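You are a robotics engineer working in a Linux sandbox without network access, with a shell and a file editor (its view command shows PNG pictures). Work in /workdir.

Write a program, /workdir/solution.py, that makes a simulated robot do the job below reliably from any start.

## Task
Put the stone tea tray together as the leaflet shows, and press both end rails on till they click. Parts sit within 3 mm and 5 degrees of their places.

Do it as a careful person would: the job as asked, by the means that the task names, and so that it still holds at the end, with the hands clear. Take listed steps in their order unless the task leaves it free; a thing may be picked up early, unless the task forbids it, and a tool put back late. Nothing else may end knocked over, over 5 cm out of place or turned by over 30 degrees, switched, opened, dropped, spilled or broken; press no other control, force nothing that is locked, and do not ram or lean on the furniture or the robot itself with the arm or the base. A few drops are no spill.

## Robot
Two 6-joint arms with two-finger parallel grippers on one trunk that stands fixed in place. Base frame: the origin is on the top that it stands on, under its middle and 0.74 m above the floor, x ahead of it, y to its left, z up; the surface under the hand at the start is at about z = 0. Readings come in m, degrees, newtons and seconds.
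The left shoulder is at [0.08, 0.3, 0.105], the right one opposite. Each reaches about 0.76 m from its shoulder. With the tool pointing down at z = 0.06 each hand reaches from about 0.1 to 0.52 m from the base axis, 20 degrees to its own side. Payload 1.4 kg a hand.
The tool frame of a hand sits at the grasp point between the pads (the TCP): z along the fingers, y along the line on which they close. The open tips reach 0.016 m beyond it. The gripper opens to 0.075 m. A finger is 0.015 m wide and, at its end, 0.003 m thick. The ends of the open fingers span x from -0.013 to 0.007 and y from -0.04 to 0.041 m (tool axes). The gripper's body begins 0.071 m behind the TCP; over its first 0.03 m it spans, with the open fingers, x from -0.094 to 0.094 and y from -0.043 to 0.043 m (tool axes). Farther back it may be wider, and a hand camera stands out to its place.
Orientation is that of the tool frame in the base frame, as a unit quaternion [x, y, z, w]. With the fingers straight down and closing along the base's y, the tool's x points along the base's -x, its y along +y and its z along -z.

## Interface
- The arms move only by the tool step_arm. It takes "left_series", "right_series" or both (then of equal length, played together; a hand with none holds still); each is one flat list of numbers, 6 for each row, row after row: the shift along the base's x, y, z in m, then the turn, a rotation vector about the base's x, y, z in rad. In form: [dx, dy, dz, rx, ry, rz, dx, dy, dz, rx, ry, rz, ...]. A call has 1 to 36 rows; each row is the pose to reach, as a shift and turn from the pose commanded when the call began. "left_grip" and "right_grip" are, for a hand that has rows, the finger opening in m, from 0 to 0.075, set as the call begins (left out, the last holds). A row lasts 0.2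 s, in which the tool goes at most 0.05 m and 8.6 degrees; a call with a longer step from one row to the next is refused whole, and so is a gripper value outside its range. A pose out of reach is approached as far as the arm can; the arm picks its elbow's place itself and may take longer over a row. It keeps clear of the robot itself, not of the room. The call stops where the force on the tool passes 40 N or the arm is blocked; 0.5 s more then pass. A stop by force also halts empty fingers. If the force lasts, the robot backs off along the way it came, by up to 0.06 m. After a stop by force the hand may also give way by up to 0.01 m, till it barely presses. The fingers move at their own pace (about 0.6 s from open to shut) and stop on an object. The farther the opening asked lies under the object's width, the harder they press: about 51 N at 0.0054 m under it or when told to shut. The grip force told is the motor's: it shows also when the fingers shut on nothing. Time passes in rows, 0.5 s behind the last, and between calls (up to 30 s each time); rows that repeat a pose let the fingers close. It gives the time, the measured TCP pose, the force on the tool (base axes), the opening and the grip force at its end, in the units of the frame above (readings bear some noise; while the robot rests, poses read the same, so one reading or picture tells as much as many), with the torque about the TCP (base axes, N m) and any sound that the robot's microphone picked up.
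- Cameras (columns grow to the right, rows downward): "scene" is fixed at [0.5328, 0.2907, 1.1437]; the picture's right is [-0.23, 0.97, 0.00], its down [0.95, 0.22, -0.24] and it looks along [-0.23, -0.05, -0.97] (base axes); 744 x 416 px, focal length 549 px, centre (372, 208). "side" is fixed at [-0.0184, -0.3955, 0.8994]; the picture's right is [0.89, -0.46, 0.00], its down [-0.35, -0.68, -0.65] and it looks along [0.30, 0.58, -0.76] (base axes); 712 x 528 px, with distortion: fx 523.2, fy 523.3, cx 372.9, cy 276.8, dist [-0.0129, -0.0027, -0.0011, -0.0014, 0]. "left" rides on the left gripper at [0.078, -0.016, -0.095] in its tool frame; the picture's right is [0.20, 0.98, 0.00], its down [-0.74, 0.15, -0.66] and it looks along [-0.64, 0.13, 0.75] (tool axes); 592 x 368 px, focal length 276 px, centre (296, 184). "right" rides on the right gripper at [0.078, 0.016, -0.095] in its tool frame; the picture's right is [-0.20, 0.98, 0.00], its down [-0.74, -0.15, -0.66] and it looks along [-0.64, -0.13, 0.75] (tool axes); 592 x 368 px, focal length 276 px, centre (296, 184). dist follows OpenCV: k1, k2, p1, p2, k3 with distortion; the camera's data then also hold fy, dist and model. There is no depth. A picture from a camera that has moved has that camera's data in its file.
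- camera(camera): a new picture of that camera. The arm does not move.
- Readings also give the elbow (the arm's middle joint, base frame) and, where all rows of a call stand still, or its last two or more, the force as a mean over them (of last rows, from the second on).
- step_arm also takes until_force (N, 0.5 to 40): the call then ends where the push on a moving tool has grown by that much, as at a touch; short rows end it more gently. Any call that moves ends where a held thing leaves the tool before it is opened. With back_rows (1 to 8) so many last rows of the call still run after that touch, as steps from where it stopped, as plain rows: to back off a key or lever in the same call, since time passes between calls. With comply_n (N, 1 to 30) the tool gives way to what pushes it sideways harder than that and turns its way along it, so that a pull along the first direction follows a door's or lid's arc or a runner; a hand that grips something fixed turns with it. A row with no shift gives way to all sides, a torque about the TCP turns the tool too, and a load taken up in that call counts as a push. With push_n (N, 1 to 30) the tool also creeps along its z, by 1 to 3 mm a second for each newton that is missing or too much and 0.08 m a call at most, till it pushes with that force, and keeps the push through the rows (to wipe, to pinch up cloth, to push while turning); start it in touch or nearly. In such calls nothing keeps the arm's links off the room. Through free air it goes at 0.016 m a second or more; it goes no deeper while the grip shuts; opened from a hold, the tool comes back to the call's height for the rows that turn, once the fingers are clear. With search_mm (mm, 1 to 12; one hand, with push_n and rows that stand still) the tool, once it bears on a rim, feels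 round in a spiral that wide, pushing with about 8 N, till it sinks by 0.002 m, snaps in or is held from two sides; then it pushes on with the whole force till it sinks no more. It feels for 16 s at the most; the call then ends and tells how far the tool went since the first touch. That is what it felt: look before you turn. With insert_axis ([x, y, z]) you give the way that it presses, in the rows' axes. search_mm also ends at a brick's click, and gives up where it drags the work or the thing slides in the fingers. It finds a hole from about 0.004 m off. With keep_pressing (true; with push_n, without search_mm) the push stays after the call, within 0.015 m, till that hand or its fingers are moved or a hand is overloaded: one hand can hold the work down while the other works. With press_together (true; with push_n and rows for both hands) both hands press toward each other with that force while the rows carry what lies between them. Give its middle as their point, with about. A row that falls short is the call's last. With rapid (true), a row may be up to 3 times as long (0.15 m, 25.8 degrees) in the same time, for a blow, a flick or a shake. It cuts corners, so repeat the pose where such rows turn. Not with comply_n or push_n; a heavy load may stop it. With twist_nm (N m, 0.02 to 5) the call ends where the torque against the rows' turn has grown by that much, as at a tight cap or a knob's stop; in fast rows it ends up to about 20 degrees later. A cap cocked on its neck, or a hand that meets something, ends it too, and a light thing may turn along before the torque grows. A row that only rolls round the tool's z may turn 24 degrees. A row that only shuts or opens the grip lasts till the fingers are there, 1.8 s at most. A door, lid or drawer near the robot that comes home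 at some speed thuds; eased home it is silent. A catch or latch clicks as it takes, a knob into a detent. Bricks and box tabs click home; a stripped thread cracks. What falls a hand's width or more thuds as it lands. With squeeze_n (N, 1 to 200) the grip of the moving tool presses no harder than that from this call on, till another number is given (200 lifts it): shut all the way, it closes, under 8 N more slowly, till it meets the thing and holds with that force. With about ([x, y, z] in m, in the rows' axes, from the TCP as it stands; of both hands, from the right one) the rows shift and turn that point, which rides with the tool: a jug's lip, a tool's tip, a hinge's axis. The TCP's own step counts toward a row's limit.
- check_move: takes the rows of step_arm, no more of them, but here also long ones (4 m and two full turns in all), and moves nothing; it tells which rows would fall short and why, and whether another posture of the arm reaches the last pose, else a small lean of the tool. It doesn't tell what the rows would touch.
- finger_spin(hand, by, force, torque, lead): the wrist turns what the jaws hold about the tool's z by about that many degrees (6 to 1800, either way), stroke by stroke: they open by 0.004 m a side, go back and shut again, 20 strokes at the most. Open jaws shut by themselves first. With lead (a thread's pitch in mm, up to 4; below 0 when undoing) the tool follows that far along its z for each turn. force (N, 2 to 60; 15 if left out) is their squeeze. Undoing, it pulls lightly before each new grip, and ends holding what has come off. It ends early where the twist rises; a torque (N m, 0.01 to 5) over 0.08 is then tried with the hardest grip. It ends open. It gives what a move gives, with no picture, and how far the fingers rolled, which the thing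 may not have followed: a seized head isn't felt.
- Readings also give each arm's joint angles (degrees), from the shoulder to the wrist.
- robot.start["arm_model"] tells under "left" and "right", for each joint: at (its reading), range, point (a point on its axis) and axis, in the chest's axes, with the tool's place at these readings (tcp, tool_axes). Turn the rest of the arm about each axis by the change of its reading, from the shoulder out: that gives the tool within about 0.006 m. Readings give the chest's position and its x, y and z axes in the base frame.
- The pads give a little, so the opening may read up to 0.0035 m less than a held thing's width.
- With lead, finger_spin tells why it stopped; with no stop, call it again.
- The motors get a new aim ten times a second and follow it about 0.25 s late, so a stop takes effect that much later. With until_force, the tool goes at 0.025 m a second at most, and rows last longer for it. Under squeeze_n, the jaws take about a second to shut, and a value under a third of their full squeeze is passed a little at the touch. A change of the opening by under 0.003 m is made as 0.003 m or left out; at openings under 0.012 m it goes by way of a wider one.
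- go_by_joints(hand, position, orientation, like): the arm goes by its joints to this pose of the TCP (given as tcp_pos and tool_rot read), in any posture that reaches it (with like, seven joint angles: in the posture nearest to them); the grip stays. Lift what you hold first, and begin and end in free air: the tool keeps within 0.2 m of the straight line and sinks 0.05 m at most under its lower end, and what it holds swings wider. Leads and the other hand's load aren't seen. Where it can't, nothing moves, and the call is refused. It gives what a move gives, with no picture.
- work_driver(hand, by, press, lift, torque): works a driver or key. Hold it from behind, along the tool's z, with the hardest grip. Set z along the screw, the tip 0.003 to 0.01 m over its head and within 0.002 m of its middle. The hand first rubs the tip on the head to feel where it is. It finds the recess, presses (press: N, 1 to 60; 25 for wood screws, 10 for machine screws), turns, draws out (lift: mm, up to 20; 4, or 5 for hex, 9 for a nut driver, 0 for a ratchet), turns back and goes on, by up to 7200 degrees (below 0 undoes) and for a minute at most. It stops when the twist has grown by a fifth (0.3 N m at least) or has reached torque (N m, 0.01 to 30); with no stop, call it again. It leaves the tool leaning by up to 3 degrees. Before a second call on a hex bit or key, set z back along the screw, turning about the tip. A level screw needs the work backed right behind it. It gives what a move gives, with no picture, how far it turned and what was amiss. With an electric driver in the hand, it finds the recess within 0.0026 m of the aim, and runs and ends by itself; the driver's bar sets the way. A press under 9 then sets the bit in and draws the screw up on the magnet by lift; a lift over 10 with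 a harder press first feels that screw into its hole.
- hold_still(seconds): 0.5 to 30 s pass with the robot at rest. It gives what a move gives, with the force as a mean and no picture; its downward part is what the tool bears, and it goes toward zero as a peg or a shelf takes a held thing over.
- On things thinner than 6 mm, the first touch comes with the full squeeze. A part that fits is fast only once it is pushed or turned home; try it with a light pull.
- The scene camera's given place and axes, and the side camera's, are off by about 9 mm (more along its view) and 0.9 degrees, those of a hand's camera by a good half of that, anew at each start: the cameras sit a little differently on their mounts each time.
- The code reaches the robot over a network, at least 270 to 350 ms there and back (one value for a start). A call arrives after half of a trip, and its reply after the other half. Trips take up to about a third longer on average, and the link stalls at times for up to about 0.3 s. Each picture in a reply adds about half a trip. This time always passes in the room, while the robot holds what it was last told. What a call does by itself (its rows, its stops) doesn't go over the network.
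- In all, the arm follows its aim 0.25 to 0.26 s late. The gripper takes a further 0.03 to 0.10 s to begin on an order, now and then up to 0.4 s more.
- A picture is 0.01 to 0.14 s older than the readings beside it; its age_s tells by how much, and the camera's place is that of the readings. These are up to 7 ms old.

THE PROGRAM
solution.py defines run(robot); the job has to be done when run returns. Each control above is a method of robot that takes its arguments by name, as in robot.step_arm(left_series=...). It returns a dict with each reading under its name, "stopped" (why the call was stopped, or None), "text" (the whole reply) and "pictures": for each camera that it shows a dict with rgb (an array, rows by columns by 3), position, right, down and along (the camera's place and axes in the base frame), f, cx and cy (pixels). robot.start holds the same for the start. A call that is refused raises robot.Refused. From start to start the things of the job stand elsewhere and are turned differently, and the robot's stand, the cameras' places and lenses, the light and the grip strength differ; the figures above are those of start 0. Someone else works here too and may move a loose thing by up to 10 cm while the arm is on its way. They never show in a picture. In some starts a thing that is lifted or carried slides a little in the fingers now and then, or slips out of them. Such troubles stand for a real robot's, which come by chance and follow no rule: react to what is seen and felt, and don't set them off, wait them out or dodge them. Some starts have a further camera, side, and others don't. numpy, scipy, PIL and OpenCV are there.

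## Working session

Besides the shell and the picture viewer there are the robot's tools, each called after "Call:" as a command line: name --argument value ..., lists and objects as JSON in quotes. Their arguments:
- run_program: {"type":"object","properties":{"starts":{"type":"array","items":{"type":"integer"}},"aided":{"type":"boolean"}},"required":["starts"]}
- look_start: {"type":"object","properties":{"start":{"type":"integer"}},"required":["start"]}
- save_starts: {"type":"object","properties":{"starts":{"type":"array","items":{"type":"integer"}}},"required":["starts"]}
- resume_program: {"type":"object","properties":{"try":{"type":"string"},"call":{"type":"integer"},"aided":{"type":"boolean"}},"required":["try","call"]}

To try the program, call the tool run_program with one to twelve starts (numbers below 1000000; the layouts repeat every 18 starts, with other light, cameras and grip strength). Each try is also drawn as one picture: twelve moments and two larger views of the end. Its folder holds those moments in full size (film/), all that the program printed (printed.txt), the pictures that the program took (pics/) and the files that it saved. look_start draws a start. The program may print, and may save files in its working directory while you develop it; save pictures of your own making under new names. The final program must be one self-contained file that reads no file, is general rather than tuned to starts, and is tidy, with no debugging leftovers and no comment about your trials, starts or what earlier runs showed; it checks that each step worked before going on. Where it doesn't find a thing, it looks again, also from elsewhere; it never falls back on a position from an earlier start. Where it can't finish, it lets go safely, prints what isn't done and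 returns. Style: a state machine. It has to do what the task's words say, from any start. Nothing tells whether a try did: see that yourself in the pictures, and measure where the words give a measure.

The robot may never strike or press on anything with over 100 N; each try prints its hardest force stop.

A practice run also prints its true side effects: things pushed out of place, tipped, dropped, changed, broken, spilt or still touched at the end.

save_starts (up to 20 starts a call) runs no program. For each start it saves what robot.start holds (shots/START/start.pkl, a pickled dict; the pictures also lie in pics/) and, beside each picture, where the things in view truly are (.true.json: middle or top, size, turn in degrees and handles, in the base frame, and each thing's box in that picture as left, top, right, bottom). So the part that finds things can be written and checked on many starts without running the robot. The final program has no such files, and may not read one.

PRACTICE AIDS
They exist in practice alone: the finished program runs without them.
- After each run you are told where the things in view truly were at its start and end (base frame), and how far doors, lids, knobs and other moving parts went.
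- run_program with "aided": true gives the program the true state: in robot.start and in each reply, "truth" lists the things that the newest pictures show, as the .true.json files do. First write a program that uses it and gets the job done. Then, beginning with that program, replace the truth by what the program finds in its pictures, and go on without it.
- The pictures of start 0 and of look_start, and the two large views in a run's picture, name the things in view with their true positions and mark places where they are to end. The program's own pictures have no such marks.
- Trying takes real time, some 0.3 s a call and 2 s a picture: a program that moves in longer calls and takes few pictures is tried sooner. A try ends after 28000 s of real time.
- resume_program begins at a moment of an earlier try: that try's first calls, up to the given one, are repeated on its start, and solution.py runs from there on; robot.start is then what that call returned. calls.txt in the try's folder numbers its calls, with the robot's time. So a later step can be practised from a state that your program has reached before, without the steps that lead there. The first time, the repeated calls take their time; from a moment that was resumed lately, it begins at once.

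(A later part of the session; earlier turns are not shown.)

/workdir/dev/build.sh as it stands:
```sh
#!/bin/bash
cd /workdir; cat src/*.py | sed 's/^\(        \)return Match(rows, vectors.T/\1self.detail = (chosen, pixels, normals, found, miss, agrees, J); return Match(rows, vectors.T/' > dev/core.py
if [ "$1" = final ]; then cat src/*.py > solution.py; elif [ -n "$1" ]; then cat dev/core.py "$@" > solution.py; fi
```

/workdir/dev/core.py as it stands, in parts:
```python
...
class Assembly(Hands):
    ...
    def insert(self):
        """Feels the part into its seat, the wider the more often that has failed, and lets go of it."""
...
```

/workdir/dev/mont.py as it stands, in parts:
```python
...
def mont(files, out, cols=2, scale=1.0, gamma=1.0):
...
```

Call:
run_program --starts '[200,201,202,203,204,205,206,207,208,209,210,211]'

```text
start 200: the program ran to its end; ended at 1199 s after 459 calls; force stops 0; side effects: none; picture: runs/047_start200/film.png
truly, at the start (base frame, m): stone tea tray middle [0.389, 0.217, 0.027], turned -97.0 degrees; drip pan middle [0.336, 0.488, 0.01], turned 4.0 degrees; notched bearer middle [0.332, 0.621, 0.01], turned -95.0 degrees; notched bearer middle [0.44, 0.713, 0.01], turned -53.0 degrees; pale slat middle [0.315, -0.002, 0.007], turned -3.0 degrees; dark slat middle [0.346, -0.086, 0.007], turned -1.0 degrees; pale slat middle [0.311, 0.041, 0.007], turned -3.0 degrees; pale slat middle [0.265, -0.204, 0.007], turned -2.0 degrees; pale slat middle [0.336, -0.048, 0.007], turned 0.0 degrees; dark slat middle [0.303, -0.287, 0.007], turned 174.0 degrees; pale slat middle [0.4, -0.149, 0.007], turned -10.0 degrees; end rail middle [0.14, 0.384, 0.015], turned -2.0 degrees; end rail middle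 [0.15, 0.044, 0.015], turned -5.0 degrees; tea tray leaflet middle [0.643, 0.259, 0.133], turned -92.0 degrees; rail block middle [0.14, 0.384, 0.007], turned -92.0 degrees; yellow tea caddy middle [0.32, -0.62, 0.017], turned -90.0 degrees
truly, at the end (base frame, m): stone tea tray middle [0.389, 0.217, 0.027], turned -97.0 degrees; drip pan middle [0.389, 0.217, 0.018], turned -97.0 degrees; notched bearer middle [0.397, 0.286, 0.04], turned -98.0 degrees; notched bearer middle [0.379, 0.148, 0.04], turned -97.0 degrees; pale slat middle [0.413, 0.214, 0.048], turned -97.0 degrees; dark slat middle [0.438, 0.211, 0.048], turned -97.0 degrees; pale slat middle [0.463, 0.207, 0.048], turned -97.0 degrees; pale slat middle [0.364, 0.221, 0.048], turned 83.0 degrees; pale slat middle [0.389, 0.218, 0.048], turned -97.0 degrees; dark slat middle [0.339, 0.223, 0.048], turned -97.0 degrees; pale slat middle [0.314, 0.227, 0.048], turned 83.0 degrees; end rail middle [0.404, 0.336, 0.055], turned -97.0 degrees; end rail middle [0.373, 0.098, 0.055], turned 83.0 degrees; rail block middle [0.14, 0.384, 0.007], turned -92.0 degrees
Setback: the left arm can't reach there.
Setback: the left arm can't reach there.
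Setback: the left arm can't reach there.
Setback: the end rail doesn't go in with this grasp.
The tea tray is put together.

start 201: the program ran to its end; ended at 1300 s after 673 calls; force stops 0; side effects: none; picture: runs/047_start201/film.png
truly, at the start (base frame, m): stone tea tray middle [0.432, 0.174, 0.027], turned -94.0 degrees; drip pan middle [0.388, 0.435, 0.01], turned 2.0 degrees; notched bearer middle [0.209, 0.561, 0.01], turned -98.0 degrees; notched bearer middle [0.432, 0.625, 0.01], turned -112.0 degrees; pale slat middle [0.363, -0.054, 0.007], turned -3.0 degrees; dark slat middle [0.433, -0.142, 0.007], turned -1.0 degrees; pale slat middle [0.383, -0.016, 0.007], turned 0.0 degrees; pale slat middle [0.262, -0.337, 0.007], turned 173.0 degrees; pale slat middle [0.364, -0.1, 0.007], turned 3.0 degrees; dark slat middle [0.346, -0.18, 0.007], turned 0.0 degrees; pale slat middle [0.453, -0.226, 0.007], turned -8.0 degrees; end rail middle [0.217, 0.326, 0.015], turned -8.0 degrees; end rail middle [0.147, 0.074, 0.012], turned 9.0 degrees; rail block middle [0.217, 0.326, 0.007], turned -98.0 degrees; tea tray leaflet middle [0.672, 0.267, 0.133], turned -90.0 degrees; rail block middle [0.215, 0.045, 0.007], turned -90.0 degrees
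truly, at the end (base frame, m): stone tea tray middle [0.432, 0.174, 0.027], turned -94.0 degrees; drip pan middle [0.432, 0.174, 0.018], turned -93.0 degrees; notched bearer middle [0.437, 0.244, 0.04], turned -94.0 degrees; notched bearer middle [0.429, 0.104, 0.04], turned -94.0 degrees; pale slat middle [0.457, 0.172, 0.048], turned -93.0 degrees; dark slat middle [0.383, 0.177, 0.048], turned 86.0 degrees; pale slat middle [0.508, 0.17, 0.048], turned 87.0 degrees; pale slat middle [0.358, 0.179, 0.048], turned -94.0 degrees; pale slat middle [0.433, 0.174, 0.048], turned -93.0 degrees; dark slat middle [0.482, 0.172, 0.048], turned -93.0 degrees; pale slat middle [0.408, 0.176, 0.048], turned 87.0 degrees; end rail middle [0.44, 0.294, 0.055], turned -94.0 degrees; end rail middle [0.425, 0.054, 0.055], turned 86.0 degrees
The tea tray is put together.

start 202: the program ran to its end; ended at 2440 s after 1271 calls; force stops 0; side effects: none; picture: runs/047_start202/film.png
truly, at the start (base frame, m): stone tea tray middle [0.408, 0.098, 0.027], turned -8.0 degrees; drip pan middle [0.386, 0.345, 0.01], turned 4.0 degrees; notched bearer middle [0.392, 0.468, 0.01], turned -86.0 degrees; notched bearer middle [0.328, 0.538, 0.01], turned 109.0 degrees; pale slat middle [0.397, -0.147, 0.007], turned -4.0 degrees; dark slat middle [0.366, -0.244, 0.007], turned -5.0 degrees; pale slat middle [0.399, -0.061, 0.007], turned -4.0 degrees; pale slat middle [0.397, -0.448, 0.007], turned 152.0 degrees; pale slat middle [0.392, -0.195, 0.007], turned 1.0 degrees; dark slat middle [0.443, -0.296, 0.007], turned -1.0 degrees; pale slat middle [0.451, -0.354, 0.007], turned 2.0 degrees; end rail middle [0.22, 0.189, 0.015], turned 2.0 degrees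; end rail middle [0.145, 0.123, 0.012], turned 172.0 degrees; rail block middle [0.22, 0.189, 0.007], turned -88.0 degrees; rail block middle [0.215, -0.055, 0.007], turned -90.0 degrees; tea tray leaflet middle [0.684, 0.065, 0.133], turned -91.0 degrees
truly, at the end (base frame, m): stone tea tray middle [0.402, 0.176, 0.027], turned -8.0 degrees; drip pan middle [0.402, 0.176, 0.018], turned -8.0 degrees; notched bearer middle [0.332, 0.186, 0.04], turned 172.0 degrees; notched bearer middle [0.471, 0.166, 0.04], turned -8.0 degrees; pale slat middle [0.399, 0.151, 0.048], turned 172.0 degrees; dark slat middle [0.395, 0.127, 0.048], turned 172.0 degrees; pale slat middle [0.392, 0.101, 0.048], turned -8.0 degrees; pale slat middle [0.411, 0.25, 0.048], turned -8.0 degrees; pale slat middle [0.401, 0.176, 0.048], turned 172.0 degrees; dark slat middle [0.409, 0.225, 0.048], turned 172.0 degrees; pale slat middle [0.404, 0.2, 0.048], turned 172.0 degrees; end rail middle [0.283, 0.193, 0.055], turned -8.0 degrees; end rail middle [0.111, -0.1, 0.012], turned 173.0 degrees
Setback: the drip pan lies 3 mm off its seat.
Setback: the end rail had to be moved to make room for the fingers.
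Setback: the end rail had to be moved to make room for the fingers.
Setback: the end rail had to be moved to make room for the fingers.
Setback: the end rail had to be moved to make room for the fingers.
Setback: the end rail had to be moved to make room for the fingers.
Setback: the end rail had to be moved to make room for the fingers.
Setback: the end rail had to be moved to make room for the fingers.
Setback: the end rail had to be moved to make room for the fingers.
Setback: the end rail had to be moved to make room for the fingers.
Setback: neither hand has room to take the end rail.
Setback: neither hand has room to take the end rail.
Setback: neither hand has room to take the end rail.
Not done: end rail

start 203: the program ran to its end; ended at 1251 s after 534 calls; force stops 0; side effects: none; picture: runs/047_start203/film.png
truly, at the start (base frame, m): stone tea tray middle [0.387, 0.176, 0.027], turned -90.0 degrees; drip pan middle [0.398, 0.428, 0.01], turned 0.0 degrees; notched bearer middle [0.469, 0.573, 0.01], turned -99.0 degrees; notched bearer middle [0.244, 0.636, 0.01], turned 148.0 degrees; pale slat middle [0.39, -0.051, 0.007], turned 5.0 degrees; dark slat middle [0.452, -0.356, 0.007], turned 156.0 degrees; pale slat middle [0.365, 0.012, 0.007], turned -2.0 degrees; pale slat middle [0.364, -0.274, 0.007], turned -1.0 degrees; pale slat middle [0.356, -0.13, 0.007], turned 6.0 degrees; dark slat middle [0.37, -0.177, 0.007], turned 0.0 degrees; pale slat middle [0.495, -0.218, 0.007], turned -174.0 degrees; end rail middle [0.206, 0.297, 0.015], turned 24.0 degrees; end rail middle [0.154, 0.055, 0.015], turned 0.0 degrees; rail block middle [0.206, 0.297, 0.007], turned -66.0 degrees; tea tray leaflet middle [0.64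, 0.297, 0.133], turned -88.0 degrees; rail block middle [0.154, 0.055, 0.007], turned -90.0 degrees
truly, at the end (base frame, m): stone tea tray middle [0.387, 0.176, 0.027], turned -90.0 degrees; drip pan middle [0.386, 0.175, 0.018], turned -90.0 degrees; notched bearer middle [0.386, 0.106, 0.04], turned -90.0 degrees; notched bearer middle [0.387, 0.246, 0.04], turned 90.0 degrees; pale slat middle [0.412, 0.176, 0.048], turned -90.0 degrees; dark slat middle [0.337, 0.176, 0.048], turned -90.0 degrees; pale slat middle [0.461, 0.174, 0.048], turned -90.0 degrees; pale slat middle [0.361, 0.175, 0.048], turned 90.0 degrees; pale slat middle [0.386, 0.176, 0.048], turned 90.0 degrees; dark slat middle [0.436, 0.175, 0.048], turned 90.0 degrees; pale slat middle [0.311, 0.177, 0.048], turned -90.0 degrees; end rail middle [0.388, 0.295, 0.055], turned -90.0 degrees; end rail middle [0.386, 0.056, 0.055], turned 90.0 degrees
Setback: the pale slat is not under the hand.
The tea tray is put together.

start 204: the program ran to its end; ended at 1237 s after 569 calls; force stops 0; side effects: none; picture: runs/047_start204/film.png
truly, at the start (base frame, m): stone tea tray middle [0.409, -0.203, 0.027], turned 5.0 degrees; drip pan middle [0.395, 0.036, 0.01], turned -2.0 degrees; notched bearer middle [0.502, 0.263, 0.01], turned -79.0 degrees; notched bearer middle [0.338, 0.192, 0.01], turned -87.0 degrees; pale slat middle [0.423, -0.582, 0.007], turned 2.0 degrees; dark slat middle [0.371, -0.536, 0.007], turned -4.0 degrees; pale slat middle [0.355, -0.402, 0.007], turned 31.0 degrees; pale slat middle [0.47, -0.712, 0.007], turned -25.0 degrees; pale slat middle [0.386, -0.498, 0.007], turned 0.0 degrees; dark slat middle [0.148, -0.608,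 0.007], turned 107.0 degrees; pale slat middle [0.343, -0.623, 0.007], turned 1.0 degrees; end rail middle [0.162, -0.115, 0.015], turned 15.0 degrees; end rail middle [0.182, -0.367, 0.015], turned -8.0 degrees; rail block middle [0.182, -0.367, 0.007], turned -98.0 degrees
truly, at the end (base frame, m): stone tea tray middle [0.381, -0.205, 0.027], turned 6.0 degrees; drip pan middle [0.381, -0.206, 0.018], turned 6.0 degrees; notched bearer middle [0.311, -0.213, 0.04], turned -174.0 degrees; notched bearer middle [0.451, -0.198, 0.04], turned -174.0 degrees; pale slat middle [0.379, -0.18, 0.048], turned 6.0 degrees; dark slat middle [0.375, -0.156, 0.048], turned 6.0 degrees; pale slat middle [0.388, -0.28, 0.048], turned 6.0 degrees; pale slat middle [0.373, -0.13, 0.048], turned 6.0 degrees; pale slat middle [0.383, -0.23, 0.048], turned 6.0 degrees; dark slat middle [0.385, -0.255, 0.048], turned -174.0 degrees; pale slat middle [0.381, -0.205, 0.048], turned 6.0 degrees; end rail middle [0.261, -0.217, 0.055], turned 6.0 degrees; end rail middle [0.5, -0.193, 0.055], turned -174.0 degrees
Setback: the right arm was stopped: stopped in row 5 (right hand): the held thing left the tool; the commanded pose is now the measured one.
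Setback: the left arm was stopped: stopped in row 6 (left hand): the held thing left the tool; the commanded pose is now the measured one.
The tea tray is put together.

start 205: the program ran to its end; ended at 1171 s after 461 calls; force stops 0; side effects: none; picture: runs/047_start205/film.png
truly, at the start (base frame, m): stone tea tray middle [0.367, 0.24, 0.027], turned -97.0 degrees; drip pan middle [0.319, 0.491, 0.01], turned 1.0 degrees; notched bearer middle [0.37, 0.616, 0.01], turned 92.0 degrees; notched bearer middle [0.41, 0.73, 0.01], turned 34.0 degrees; pale slat middle [0.332, -0.002, 0.007], turned 5.0 degrees; dark slat middle [0.459, -0.121, 0.007], turned -178.0 degrees; pale slat middle [0.272, 0.053, 0.007], turned 7.0 degrees; pale slat middle [0.38, -0.214, 0.007], turned 3.0 degrees; pale slat middle [0.345, -0.063, 0.007], turned -3.0 degrees; dark slat middle [0.37, -0.286, 0.007], turned 175.0 degrees; pale slat middle [0.318, -0.169, 0.007], turned -2.0 degrees; end rail middle [0.141, 0.375, 0.015], turned -3.0 degrees; end rail middle [0.117, 0.112, 0.015], turned 0.0 degrees; rail block middle [0.141, 0.375, 0.007], turned -93.0 degrees; yellow tea caddy middle [0.32, -0.62, 0.017], turned -90.0 degrees; green tea caddy middle [0.22, -0.62, 0.017], turned -90.0 degrees
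truly, at the end (base frame, m): stone tea tray middle [0.367, 0.24, 0.027], turned -97.0 degrees; drip pan middle [0.367, 0.24, 0.018], turned -97.0 degrees; notched bearer middle [0.375, 0.31, 0.04], turned 83.0 degrees; notched bearer middle [0.358, 0.171, 0.04], turned 83.0 degrees; pale slat middle [0.392, 0.238, 0.048], turned -97.0 degrees; dark slat middle [0.416, 0.234, 0.048], turned -97.0 degrees; pale slat middle [0.441, 0.231, 0.048], turned -97.0 degrees; pale slat middle [0.293, 0.25, 0.048], turned 83.0 degrees; pale slat middle [0.367, 0.241, 0.048], turned -97.0 degrees; dark slat middle [0.317, 0.247, 0.048], turned -97.0 degrees; pale slat middle [0.342, 0.244, 0.048], turned 83.0 degrees; end rail middle [0.381, 0.359, 0.055], turned -97.0 degrees; end rail middle [0.352, 0.121, 0.055], turned 83.0 degrees
Setback: the end rail stays 11 mm above its seat.
The tea tray is put together.

start 206: the program ran to its end; ended at 1304 s after 499 calls; force stops 0; side effects: none; picture: runs/047_start206/film.png
truly, at the start (base frame, m): stone tea tray middle [0.405, 0.174, 0.027], turned -83.0 degrees; drip pan middle [0.387, 0.442, 0.01], turned 176.0 degrees; notched bearer middle [0.331, 0.56, 0.01], turned -91.0 degrees; notched bearer middle [0.368, 0.673, 0.01], turned -64.0 degrees; pale slat middle [0.384, -0.046, 0.007], turned 3.0 degrees; dark slat middle [0.396, -0.32, 0.007], turned 175.0 degrees; pale slat middle [0.366, -0.011, 0.007], turned 0.0 degrees; pale slat middle [0.372, -0.271, 0.007], turned 0.0 degrees; pale slat middle [0.289, -0.114, 0.007], turned 6.0 degrees; dark slat middle [0.563, -0.083, 0.007], turned 1.0 degrees; pale slat middle [0.428, -0.232, 0.007], turned -2.0 degrees; end rail middle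 [0.162, 0.476, 0.012], turned -16.0 degrees; end rail middle [0.164, 0.096, 0.015], turned 12.0 degrees; rail block middle [0.215, 0.295, 0.007], turned -90.0 degrees; tea tray leaflet middle [0.69, 0.228, 0.133], turned -88.0 degrees; rail block middle [0.164, 0.096, 0.007], turned -78.0 degrees
truly, at the end (base frame, m): stone tea tray middle [0.405, 0.174, 0.027], turned -83.0 degrees; drip pan middle [0.404, 0.174, 0.018], turned 97.0 degrees; notched bearer middle [0.414, 0.104, 0.04], turned -83.0 degrees; notched bearer middle [0.396, 0.243, 0.04], turned -83.0 degrees; pale slat middle [0.381, 0.17, 0.048], turned -83.0 degrees; dark slat middle [0.455, 0.18, 0.048], turned -83.0 degrees; pale slat middle [0.331, 0.164, 0.048], turned -83.0 degrees; pale slat middle [0.48, 0.183, 0.048], turned 97.0 degrees; pale slat middle [0.406, 0.173, 0.048], turned -83.0 degrees; dark slat middle [0.356, 0.168, 0.048], turned 97.0 degrees; pale slat middle [0.43, 0.176, 0.048], turned 97.0 degrees; end rail middle [0.42, 0.054, 0.055], turned -83.0 degrees; end rail middle [0.39, 0.293, 0.055], turned 97.0 degrees
The tea tray is put together.

start 207: the program ran to its end; ended at 1255 s after 490 calls; force stops 0; side effects: none; picture: runs/047_start207/film.png
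truly, at the start (base frame, m): stone tea tray middle [0.341, 0.223, 0.027], turned -108.0 degrees; drip pan middle [0.33, 0.49, 0.01], turned 0.0 degrees; notched bearer middle [0.295, 0.651, 0.01], turned -77.0 degrees; notched bearer middle [0.347, 0.736, 0.01], turned -73.0 degrees; pale slat middle [0.345, 0.007, 0.007], turned 0.0 degrees; dark slat middle [0.309, -0.091, 0.007], turned 2.0 degrees; pale slat middle [0.32, 0.04, 0.007], turned 0.0 degrees; pale slat middle [0.316, -0.28, 0.007], turned -9.0 degrees; pale slat middle [0.345, -0.04, 0.007], turned -7.0 degrees; dark slat middle [0.359, -0.139, 0.007], turned -4.0 degrees; pale slat middle [0.344, -0.204, 0.007], turned 10.0 degrees; end rail middle [0.154, 0.341, 0.015], turned -5.0 degrees; end rail middle [0.143, 0.072, 0.015], turned 5.0 degrees; tea tray leaflet middle [0.63, 0.231, 0.133], turned -97.0 degrees; rail block middle [0.154, 0.341, 0.007], turned -95.0 degrees; rail block middle [0.143, 0.072, 0.007], turned -85.0 degrees
truly, at the end (base frame, m): stone tea tray middle [0.341, 0.223, 0.027], turned -108.0 degrees; drip pan middle [0.34, 0.223, 0.018], turned 73.0 degrees; notched bearer middle [0.362, 0.29, 0.04], turned -107.0 degrees; notched bearer middle [0.32, 0.156, 0.04], turned -107.0 degrees; pale slat middle [0.364, 0.216, 0.048], turned 73.0 degrees; dark slat middle [0.388, 0.207, 0.048], turned 73.0 degrees; pale slat middle [0.412, 0.201, 0.048], turned 73.0 degrees; pale slat middle [0.269, 0.246, 0.048], turned -107.0 degrees; pale slat middle [0.341, 0.222, 0.048], turned 73.0 degrees; dark slat middle [0.293, 0.239, 0.048], turned -107.0 degrees; pale slat middle [0.317, 0.23, 0.048], turned -107.0 degrees; end rail middle [0.377, 0.338, 0.055], turned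 -107.0 degrees; end rail middle [0.304, 0.109, 0.055], turned 72.0 degrees
Setback: the end rail stays 13 mm above its seat.
Setback: the end rail stays 12 mm above its seat.
The tea tray is put together.

start 208: the program ran to its end; ended at 1227 s after 470 calls; force stops 0; side effects: none; picture: runs/047_start208/film.png
truly, at the start (base frame, m): stone tea tray middle [0.414, 0.157, 0.027], turned 86.0 degrees; drip pan middle [0.377, 0.429, 0.01], turned 4.0 degrees; notched bearer middle [0.383, 0.577, 0.01], turned 92.0 degrees; notched bearer middle [0.436, 0.685, 0.01], turned -42.0 degrees; pale slat middle [0.392, -0.061, 0.007], turned -4.0 degrees; dark slat middle [0.356, -0.137, 0.007], turned -4.0 degrees; pale slat middle [0.362, -0.016, 0.007], turned 4.0 degrees; pale slat middle [0.502, -0.32, 0.007], turned -167.0 degrees; pale slat middle [0.386, -0.098, 0.007], turned 0.0 degrees; dark slat middle [0.399, -0.177, 0.007], turned 2.0 degrees; pale slat middle [0.348, -0.243, 0.007], turned -4.0 degrees; end rail middle [0.27, 0.202, 0.012], turned -179.0 degrees; end rail middle [0.166, 0.068, 0.015], turned -18.0 degrees; rail block middle [0.215, 0.295, 0.007], turned -90.0 degrees; tea tray leaflet middle [0.678, 0.113, 0.133], turned -94.0 degrees; rail block middle [0.166, 0.068, 0.007], turned -108.0 degrees
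truly, at the end (base frame, m): stone tea tray middle [0.414, 0.157, 0.027], turned 86.0 degrees; drip pan middle [0.413, 0.157, 0.018], turned -93.0 degrees; notched bearer middle [0.418, 0.227, 0.04], turned 87.0 degrees; notched bearer middle [0.41, 0.087, 0.04], turned -93.0 degrees; pale slat middle [0.439, 0.156, 0.048], turned -93.0 degrees; dark slat middle [0.464, 0.154, 0.048], turned -93.0 degrees; pale slat middle [0.489, 0.153, 0.048], turned 87.0 degrees; pale slat middle [0.339, 0.162, 0.048], turned -93.0 degrees; pale slat middle [0.414, 0.156, 0.048], turned -93.0 degrees; dark slat middle [0.364, 0.161, 0.048], turned 87.0 degrees; pale slat middle [0.389, 0.159, 0.048], turned 87.0 degrees; end rail middle [0.421, 0.277, 0.055], turned -93.0 degrees; end rail middle [0.407, 0.037, 0.055], turned 87.0 degrees
Setback: the hand stays 6 mm from its place at the dark slat.
The tea tray is put together.

start 209: the program ran to its end; ended at 1315 s after 554 calls; force stops 0; side effects: none; picture: runs/047_start209/film.png
truly, at the start (base frame, m): stone tea tray middle [0.414, 0.16, 0.027], turned -91.0 degrees; drip pan middle [0.437, 0.476, 0.01], turned -89.0 degrees; notched bearer middle [0.358, 0.709, 0.01], turned 114.0 degrees; notched bearer middle [0.414, 0.633, 0.01], turned 90.0 degrees; pale slat middle [0.317, -0.031, 0.007], turned 14.0 degrees; dark slat middle [0.331, -0.313, 0.007], turned -2.0 degrees; pale slat middle [0.409, -0.18, 0.007], turned 0.0 degrees; pale slat middle [0.368, -0.271, 0.007], turned -3.0 degrees; pale slat middle [0.434, -0.122, 0.007], turned 1.0 degrees; dark slat middle [0.38, -0.39, 0.007], turned -12.0 degrees; pale slat middle [0.377, -0.223, 0.007], turned 5.0 degrees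; end rail middle [0.203, 0.357, 0.015], turned 14.0 degrees; end rail middle [0.151, 0.105, 0.015], turned -10.0 degrees; rail block middle [0.203, 0.357, 0.007], turned -76.0 degrees; tea tray leaflet middle [0.643, 0.171, 0.133], turned -92.0 degrees; rail block middle [0.151, 0.105, 0.007], turned -100.0 degrees
truly, at the end (base frame, m): stone tea tray middle [0.414, 0.16, 0.027], turned -91.0 degrees; drip pan middle [0.414, 0.159, 0.018], turned 90.0 degrees; notched bearer middle [0.413, 0.089, 0.04], turned 89.0 degrees; notched bearer middle [0.415, 0.23, 0.04], turned 89.0 degrees; pale slat middle [0.489, 0.158, 0.048], turned -91.0 degrees; dark slat middle [0.464, 0.158, 0.048], turned 89.0 degrees; pale slat middle [0.414, 0.161, 0.048], turned 89.0 degrees; pale slat middle [0.339, 0.161, 0.048], turned 89.0 degrees; pale slat middle [0.439, 0.16, 0.048], turned 89.0 degrees; dark slat middle [0.364, 0.16, 0.048], turned 89.0 degrees; pale slat middle [0.389, 0.161, 0.048], turned 89.0 degrees; end rail middle [0.416, 0.28, 0.055], turned -91.0 degrees; end rail middle [0.412, 0.04, 0.055], turned 89.0 degrees
The tea tray is put together.

start 210: the program ran to its end; ended at 1324 s after 558 calls; force stops 0; side effects: none; picture: runs/047_start210/film.png
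truly, at the start (base frame, m): stone tea tray middle [0.432, 0.169, 0.027], turned -84.0 degrees; drip pan middle [0.411, 0.433, 0.01], turned 0.0 degrees; notched bearer middle [0.502, 0.568, 0.01], turned 87.0 degrees; notched bearer middle [0.47, 0.66, 0.01], turned -51.0 degrees; pale slat middle [0.418, -0.054, 0.007], turned 6.0 degrees; dark slat middle [0.445, -0.131, 0.007], turned 1.0 degrees; pale slat middle [0.385, -0.003, 0.007], turned 2.0 degrees; pale slat middle [0.248, -0.251, 0.007], turned 3.0 degrees; pale slat middle [0.386, -0.098, 0.007], turned 0.0 degrees; dark slat middle [0.287, -0.173, 0.007], turned 4.0 degrees; pale slat middle [0.256, -0.348, 0.007], turned 17.0 degrees; end rail middle [0.245, 0.279, 0.015], turned -1.0 degrees; end rail middle [0.158, 0.261, 0.012], turned 3.0 degrees; rail block middle [0.245, 0.279, 0.007], turned -91.0 degrees; tea tray leaflet middle [0.696, 0.262, 0.133], turned -90.0 degrees; rail block middle [0.215, 0.045, 0.007], turned -90.0 degrees
truly, at the end (base frame, m): stone tea tray middle [0.432, 0.169, 0.027], turned -84.0 degrees; drip pan middle [0.432, 0.169, 0.018], turned -84.0 degrees; notched bearer middle [0.439, 0.099, 0.04], turned 96.0 degrees; notched bearer middle [0.424, 0.238, 0.04], turned -84.0 degrees; pale slat middle [0.407, 0.167, 0.048], turned -84.0 degrees; dark slat middle [0.482, 0.174, 0.048], turned -84.0 degrees; pale slat middle [0.357, 0.161, 0.048], turned -84.0 degrees; pale slat middle [0.456, 0.172, 0.048], turned -84.0 degrees; pale slat middle [0.432, 0.17, 0.048], turned -84.0 degrees; dark slat middle [0.382, 0.164, 0.048], turned 96.0 degrees; pale slat middle [0.506, 0.177, 0.048], turned -84.0 degrees; end rail middle [0.419, 0.288, 0.055], turned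 96.0 degrees; end rail middle [0.445, 0.05, 0.055], turned -84.0 degrees
Setback: the pale slat is not under the hand.
The tea tray is put together.

start 211: the program ran to its end; ended at 1429 s after 600 calls; force stops 0; side effects: none; picture: runs/047_start211/film.png
truly, at the start (base frame, m): stone tea tray middle [0.411, 0.151, 0.027], turned -88.0 degrees; drip pan middle [0.42, 0.417, 0.01], turned -2.0 degrees; notched bearer middle [0.442, 0.555, 0.01], turned -82.0 degrees; notched bearer middle [0.218, 0.638, 0.01], turned 74.0 degrees; pale slat middle [0.357, -0.052, 0.007], turned -6.0 degrees; dark slat middle [0.391, -0.139, 0.007], turned -2.0 degrees; pale slat middle [0.37, -0.01, 0.007], turned 0.0 degrees; pale slat middle [0.259, -0.313, 0.007], turned -19.0 degrees; pale slat middle [0.398, -0.094, 0.007], turned 0.0 degrees; dark slat middle [0.407, -0.184, 0.007], turned -6.0 degrees; pale slat middle [0.282, -0.235, 0.007], turned -4.0 degrees; end rail middle [0.228, 0.308, 0.015], turned 5.0 degrees; end rail middle [0.153, 0.058, 0.015], turned -26.0 degrees; rail block middle [0.228, 0.308, 0.007], turned -85.0 degrees; tea tray leaflet middle [0.682, 0.298, 0.133], turned -85.0 degrees; rail block middle [0.153, 0.058, 0.007], turned -116.0 degrees
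truly, at the end (base frame, m): stone tea tray middle [0.45, 0.151, 0.027], turned -88.0 degrees; drip pan middle [0.45, 0.151, 0.018], turned -88.0 degrees; notched bearer middle [0.448, 0.22, 0.04], turned -88.0 degrees; notched bearer middle [0.452, 0.081, 0.04], turned 92.0 degrees; pale slat middle [0.425, 0.151, 0.048], turned -88.0 degrees; dark slat middle [0.4, 0.149, 0.048], turned 92.0 degrees; pale slat middle [0.375, 0.149, 0.048], turned -88.0 degrees; pale slat middle [0.525, 0.154, 0.048], turned -88.0 degrees; pale slat middle [0.45, 0.152, 0.048], turned -88.0 degrees; dark slat middle [0.5, 0.153, 0.048], turned -88.0 degrees; pale slat middle [0.475, 0.152, 0.048], turned 92.0 degrees; end rail middle [0.454, 0.031, 0.055], turned 92.0 degrees; end rail middle [0.446, 0.271, 0.055], turned 92.0 degrees
Setback: the left hand's camera doesn't find the tray.
Setback: the drip pan stays 44 mm above its seat.
Setback: the pale slat stays 8 mm above its seat.
Setback: the end rail stays 13 mm above its seat.
The tea tray is put together.
```

View /workdir/runs/047_start202/film.png

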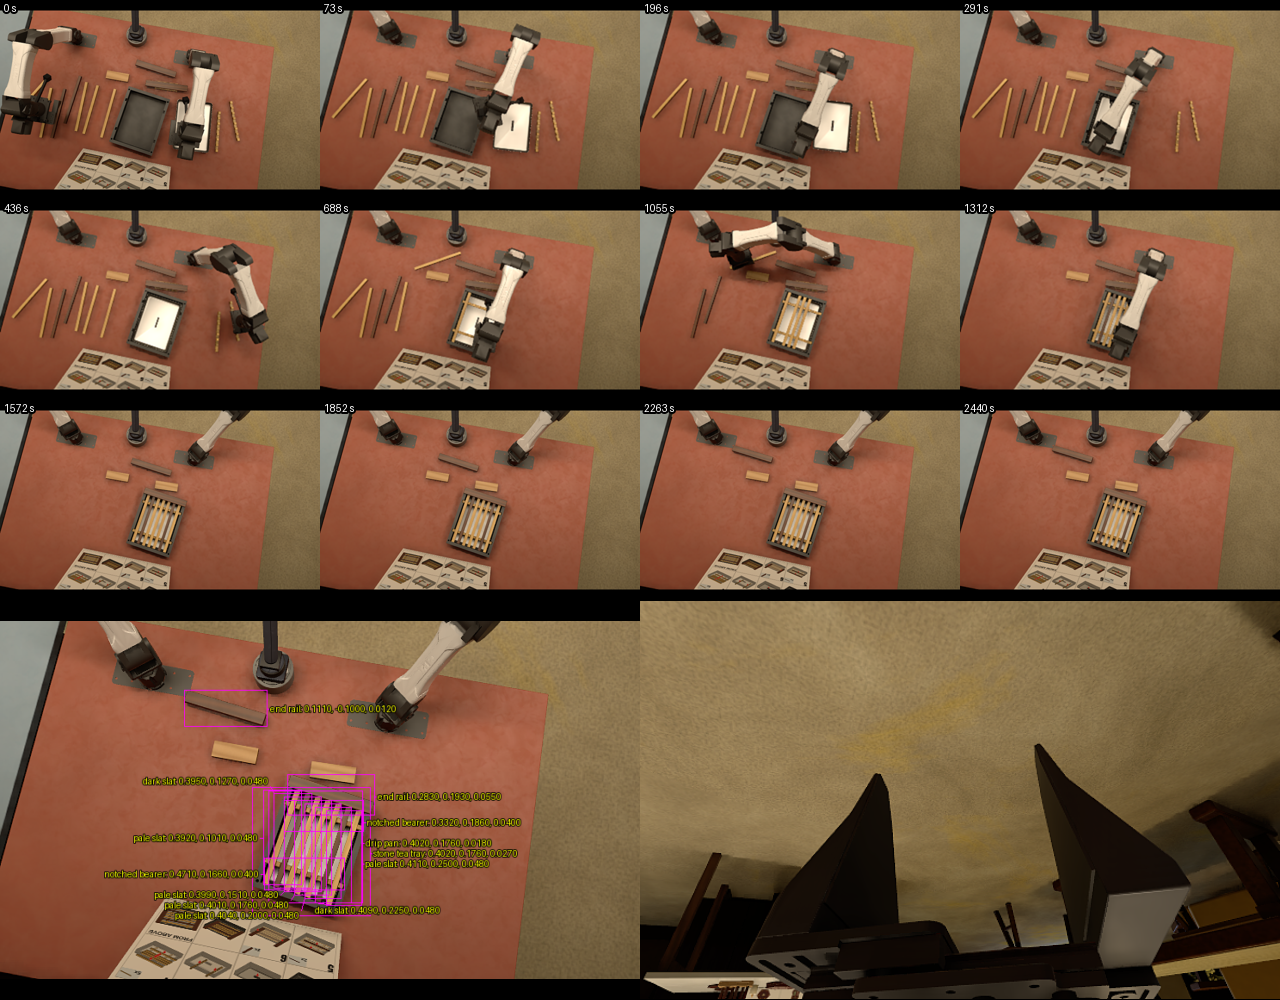

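```bash
cd /workdir && dev/build.sh dev/dbg.py; wc -l runs/047_start202/calls.txt; ls runs/047_start202/pics | grep scene | grep png | tr '\n' ' '; sed -n '1,3p' runs/047_start202/calls.txt | cut -c1-200
```

```text
1270 runs/047_start202/calls.txt
000_scene.png 009_scene.png 095_scene.png 1020_scene.png 1038_scene.png 1059_scene.png 1087_scene.png 109_scene.png 1115_scene.png 1189_scene.png 1258_scene.png 151_scene.png 182_scene.png 795_scene.png 910_scene.png 965_scene.png 996_scene.png 1 8.0 s step_arm
2 9.9 s step_arm
3 11.0 s go_by_joints
```

Call:
run_program --starts '[202,200]' --aided true

```text
start 202: the program ran to its end; ended at 1525 s after 614 calls; force stops 0; side effects: none; picture: runs/048_start202/film.png
truly, at the start (base frame, m): stone tea tray middle [0.408, 0.098, 0.027], turned -8.0 degrees; drip pan middle [0.386, 0.345, 0.01], turned 4.0 degrees; notched bearer middle [0.392, 0.468, 0.01], turned -86.0 degrees; notched bearer middle [0.328, 0.538, 0.01], turned 109.0 degrees; pale slat middle [0.397, -0.147, 0.007], turned -4.0 degrees; dark slat middle [0.366, -0.244, 0.007], turned -5.0 degrees; pale slat middle [0.399, -0.061, 0.007], turned -4.0 degrees; pale slat middle [0.397, -0.448, 0.007], turned 152.0 degrees; pale slat middle [0.392, -0.195, 0.007], turned 1.0 degrees; dark slat middle [0.443, -0.296, 0.007], turned -1.0 degrees; pale slat middle [0.451, -0.354, 0.007], turned 2.0 degrees; end rail middle [0.22, 0.189, 0.015], turned 2.0 degrees; end rail middle [0.145, 0.123, 0.012], turned 172.0 degrees; rail block middle [0.22, 0.189, 0.007], turned -88.0 degrees; rail block middle [0.215, -0.055, 0.007], turned -90.0 degrees; tea tray leaflet middle [0.684, 0.065, 0.133], turned -91.0 degrees
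truly, at the end (base frame, m): stone tea tray middle [0.396, 0.122, 0.027], turned -6.0 degrees; drip pan middle [0.396, 0.122, 0.018], turned -6.0 degrees; notched bearer middle [0.326, 0.129, 0.04], turned 174.0 degrees; notched bearer middle [0.466, 0.114, 0.04], turned 174.0 degrees; pale slat middle [0.393, 0.097, 0.048], turned 174.0 degrees; dark slat middle [0.391, 0.072, 0.048], turned 174.0 degrees; pale slat middle [0.387, 0.047, 0.048], turned -6.0 degrees; pale slat middle [0.404, 0.196, 0.048], turned -6.0 degrees; pale slat middle [0.396, 0.121, 0.048], turned 174.0 degrees; dark slat middle [0.402, 0.171, 0.048], turned 174.0 degrees; pale slat middle [0.398, 0.146, 0.048], turned 174.0 degrees; end rail middle [0.277, 0.135, 0.055], turned -6.0 degrees; end rail middle [0.515, 0.108, 0.055], turned -6.0 degrees
Setback: the drip pan lies 3 mm off its seat.
Setback: the drip pan lies 3 mm off its seat.
The tea tray is put together.

start 200: the program ran to its end; ended at 1278 s after 487 calls; force stops 0; side effects: none; picture: runs/048_start200/film.png
truly, at the start (base frame, m): stone tea tray middle [0.389, 0.217, 0.027], turned -97.0 degrees; drip pan middle [0.336, 0.488, 0.01], turned 4.0 degrees; notched bearer middle [0.332, 0.621, 0.01], turned -95.0 degrees; notched bearer middle [0.44, 0.713, 0.01], turned -53.0 degrees; pale slat middle [0.315, -0.002, 0.007], turned -3.0 degrees; dark slat middle [0.346, -0.086, 0.007], turned -1.0 degrees; pale slat middle [0.311, 0.041, 0.007], turned -3.0 degrees; pale slat middle [0.265, -0.204, 0.007], turned -2.0 degrees; pale slat middle [0.336, -0.048, 0.007], turned 0.0 degrees; dark slat middle [0.303, -0.287, 0.007], turned 174.0 degrees; pale slat middle [0.4, -0.149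, 0.007], turned -10.0 degrees; end rail middle [0.14, 0.384, 0.015], turned -2.0 degrees; end rail middle [0.15, 0.044, 0.015], turned -5.0 degrees; tea tray leaflet middle [0.643, 0.259, 0.133], turned -92.0 degrees; rail block middle [0.14, 0.384, 0.007], turned -92.0 degrees; yellow tea caddy middle [0.32, -0.62, 0.017], turned -90.0 degrees
truly, at the end (base frame, m): stone tea tray middle [0.389, 0.217, 0.027], turned -97.0 degrees; drip pan middle [0.388, 0.218, 0.018], turned -97.0 degrees; notched bearer middle [0.397, 0.287, 0.04], turned -97.0 degrees; notched bearer middle [0.379, 0.147, 0.04], turned -97.0 degrees; pale slat middle [0.413, 0.214, 0.048], turned -97.0 degrees; dark slat middle [0.438, 0.211, 0.048], turned -97.0 degrees; pale slat middle [0.463, 0.207, 0.048], turned -97.0 degrees; pale slat middle [0.363, 0.221, 0.048], turned 83.0 degrees; pale slat middle [0.388, 0.217, 0.048], turned -97.0 degrees; dark slat middle [0.339, 0.223, 0.048], turned -97.0 degrees; pale slat middle [0.314, 0.227, 0.048], turned 82.0 degrees; end rail middle [0.404, 0.336, 0.055], turned -98.0 degrees; end rail middle [0.373, 0.098, 0.055], turned 83.0 degrees; rail block middle [0.14, 0.384, 0.007], turned -92.0 degrees
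Setback: the left arm was stopped: stopped in row 8 (left hand): the held thing left the tool; the commanded pose is now the measured one.
Setback: the left arm has no clear way.
Setback: the left arm can't reach there.
Setback: the left arm can't reach there.
Setback: the end rail doesn't go in with this grasp.
The tea tray is put together.
```

```bash
cd /workdir && python3 - <<'E'
import sys,cv2,numpy as np; sys.path.insert(0,'dev'); from mont import mont
ims=[]
for n in ('009','095','109','151','182','795'):
    im=cv2.imread(f'runs/047_start202/pics/{n}_scene.png'); im=(255*(im/255.)**.7).astype('u1')[20:380,150:620].copy(); cv2.putText(im,n,(3,14),0,.5,(0,255,255),1); ims.append(im)
mont(ims,'viz/a.png',3)
E
awk '{print $4}' runs/047_start202/calls.txt | sed -n 60,185p | uniq -c | awk '{printf "%s×%s ",$2,$1}'; echo; grep -n "DRAW_TRAY\|insist left\|SETBACK\|survey" runs/048_start202/log.txt | cut -c1-200 | head -40; cat /tmp/last.py
```

```text
step_arm×14 camera×1 step_arm×1 camera×1 step_arm×1 camera×1 step_arm×2 camera×1 step_arm×3 camera×2 step_arm×1 camera×1 step_arm×1 camera×1 step_arm×1 camera×1 step_arm×2 camera×1 step_arm×2 camera×1 step_arm×2 camera×1 step_arm×4 camera×1 step_arm×1 camera×1 step_arm×2 camera×1 step_arm×1 camera×1 step_arm×2 camera×1 step_arm×4 camera×1 step_arm×2 camera×1 step_arm×1 camera×1 step_arm×1 camera×1 step_arm×1 camera×1 step_arm×1 camera×1 step_arm×1 camera×1 step_arm×17 camera×1 step_arm×1 camera×1 step_arm×1 camera×1 step_arm×1 camera×1 step_arm×1 camera×1 step_arm×1 camera×1 step_arm×1 camera×1 step_arm×3 camera×1 step_arm×1 camera×1 step_arm×9 camera×1 step_arm×2 camera×1 step_arm×1 camera×1 
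3:7 22    survey leaflet drip(391,320,4|126) pale(399,-478,151|118) pale(450,-381,2|118) pale(400,-172,176|118) pale(402,-85,175|118) pale(394,-220,0|117) bear(331,514,19|115) bear(394,443,4|115) dark
30:49 166 DRAW_TRAY
36:57 186       insist left [-20.6  23.3  -0.1] lead [ 0.3 -0.4  0.7  0.5 -0.1 -0.5] q [-16.  28.  84.  62.   2.   5.] [3.1, -1.5, 2.2] 0.0141
37:58 188       insist left [-19.7  22.7   0.2] lead [ 1.  -0.5  0.7  2.2 -0.1 -1.4] q [-16.  27.  87.  60.   2.   5.] [2.8, -4.4, 0.7] 0.0141
38:59 189       insist left [-18.4  21.6   0.4] lead [ 1.6 -0.8  1.1  4.2  0.6 -2.2] q [-16.  26.  88.  58.   1.   4.] [4.0, -6.8, 0.9] 0.0141
39:60 191       insist left [-18.   20.5   0.5] lead [ 2.2 -0.9  1.   7.5  2.  -3.2] q [-15.  24.  90.  56.  -0.   4.] [4.4, -9.4, -1.4] 0.0144
40:61 193       insist left [-16.8  18.5   0.3] lead [ 2.9 -1.3  1.7 10.6  3.8 -4. ] q [-15.  23.  91.  56.  -1.   4.] [7.3, -11.8, -2.7] 0.0144
41:62 194       insist left [-12.3   9.5   0.3] lead [ 2.5 -1.1  1.2 13.   5.4 -4. ] q [-14.  23.  92.  56.  -1.   3.] [6.7, -11.4, -3.3] 0.0144
42:63 196       insist left [-6.7  1.3 -0. ] lead [ 2.2 -1.   1.1 13.7  5.4 -4.1] q [-13.  23.  92.  58.   1.   3.] [6.6, -11.2, -4.6] 0.0141
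43:64 197       insist left [-3.8 -1.8 -0.3] lead [ 1.8 -0.9  1.1 14.   5.2 -4.4] q [-13.  23.  92.  59.   1.   3.] [6.3, -9.8, -4.5] 0.0141
44:65 198       insist left [-3.7 -1.7 -0.3] lead [ 1.5 -0.7  1.  14.6  5.2 -4.6] q [-13.  23.  92.  59.   1.   3.] [6.9, -9.2, -5.4] 0.0141
45:66 200       insist left [-2.3 -2.9 -0.5] lead [ 1.1 -0.7  1.  14.7  5.  -4.9] q [-13.  23.  92.  60.   2.   3.] [6.7, -8.0, -6.7] 0.0141
49:72 217    survey leaflet drip(393,333,4|119) pale(448,-368,1|118) pale(392,-463,150|118) pale(400,-158,175|118) pale(402,-71,175|117) pale(392,-205,0|117) bear(404,457,4|115) bear(339,528,17|115) d
92:101 280 SETBACK the drip pan lies 3 mm off its seat
109:113 301 SETBACK the drip pan lies 3 mm off its seat
135:133 340    survey leaflet pale(392,-461,150|118) pale(399,-159,175|118) pale(447,-368,1|118) pale(401,-72,175|118) pale(392,-207,0|117) bear(343,528,17|115) bear(403,457,4|115) dark(364,-253,174|9
class Last(Logged):
    def __init__(s, robot):
        super().__init__(robot); s.seated, s.todo = s.todo[:-1], s.todo[-1:]; s.lost = shift(0.35, 0.2, 0.1)
def run(robot):
    tape = Tape(robot)
    try: Last(tape).run()
    except Exception: tape.say(traceback.format_exc()); raise
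Logged.STOP = staticmethod(lambda s, name: s.setbacks > 6)
```

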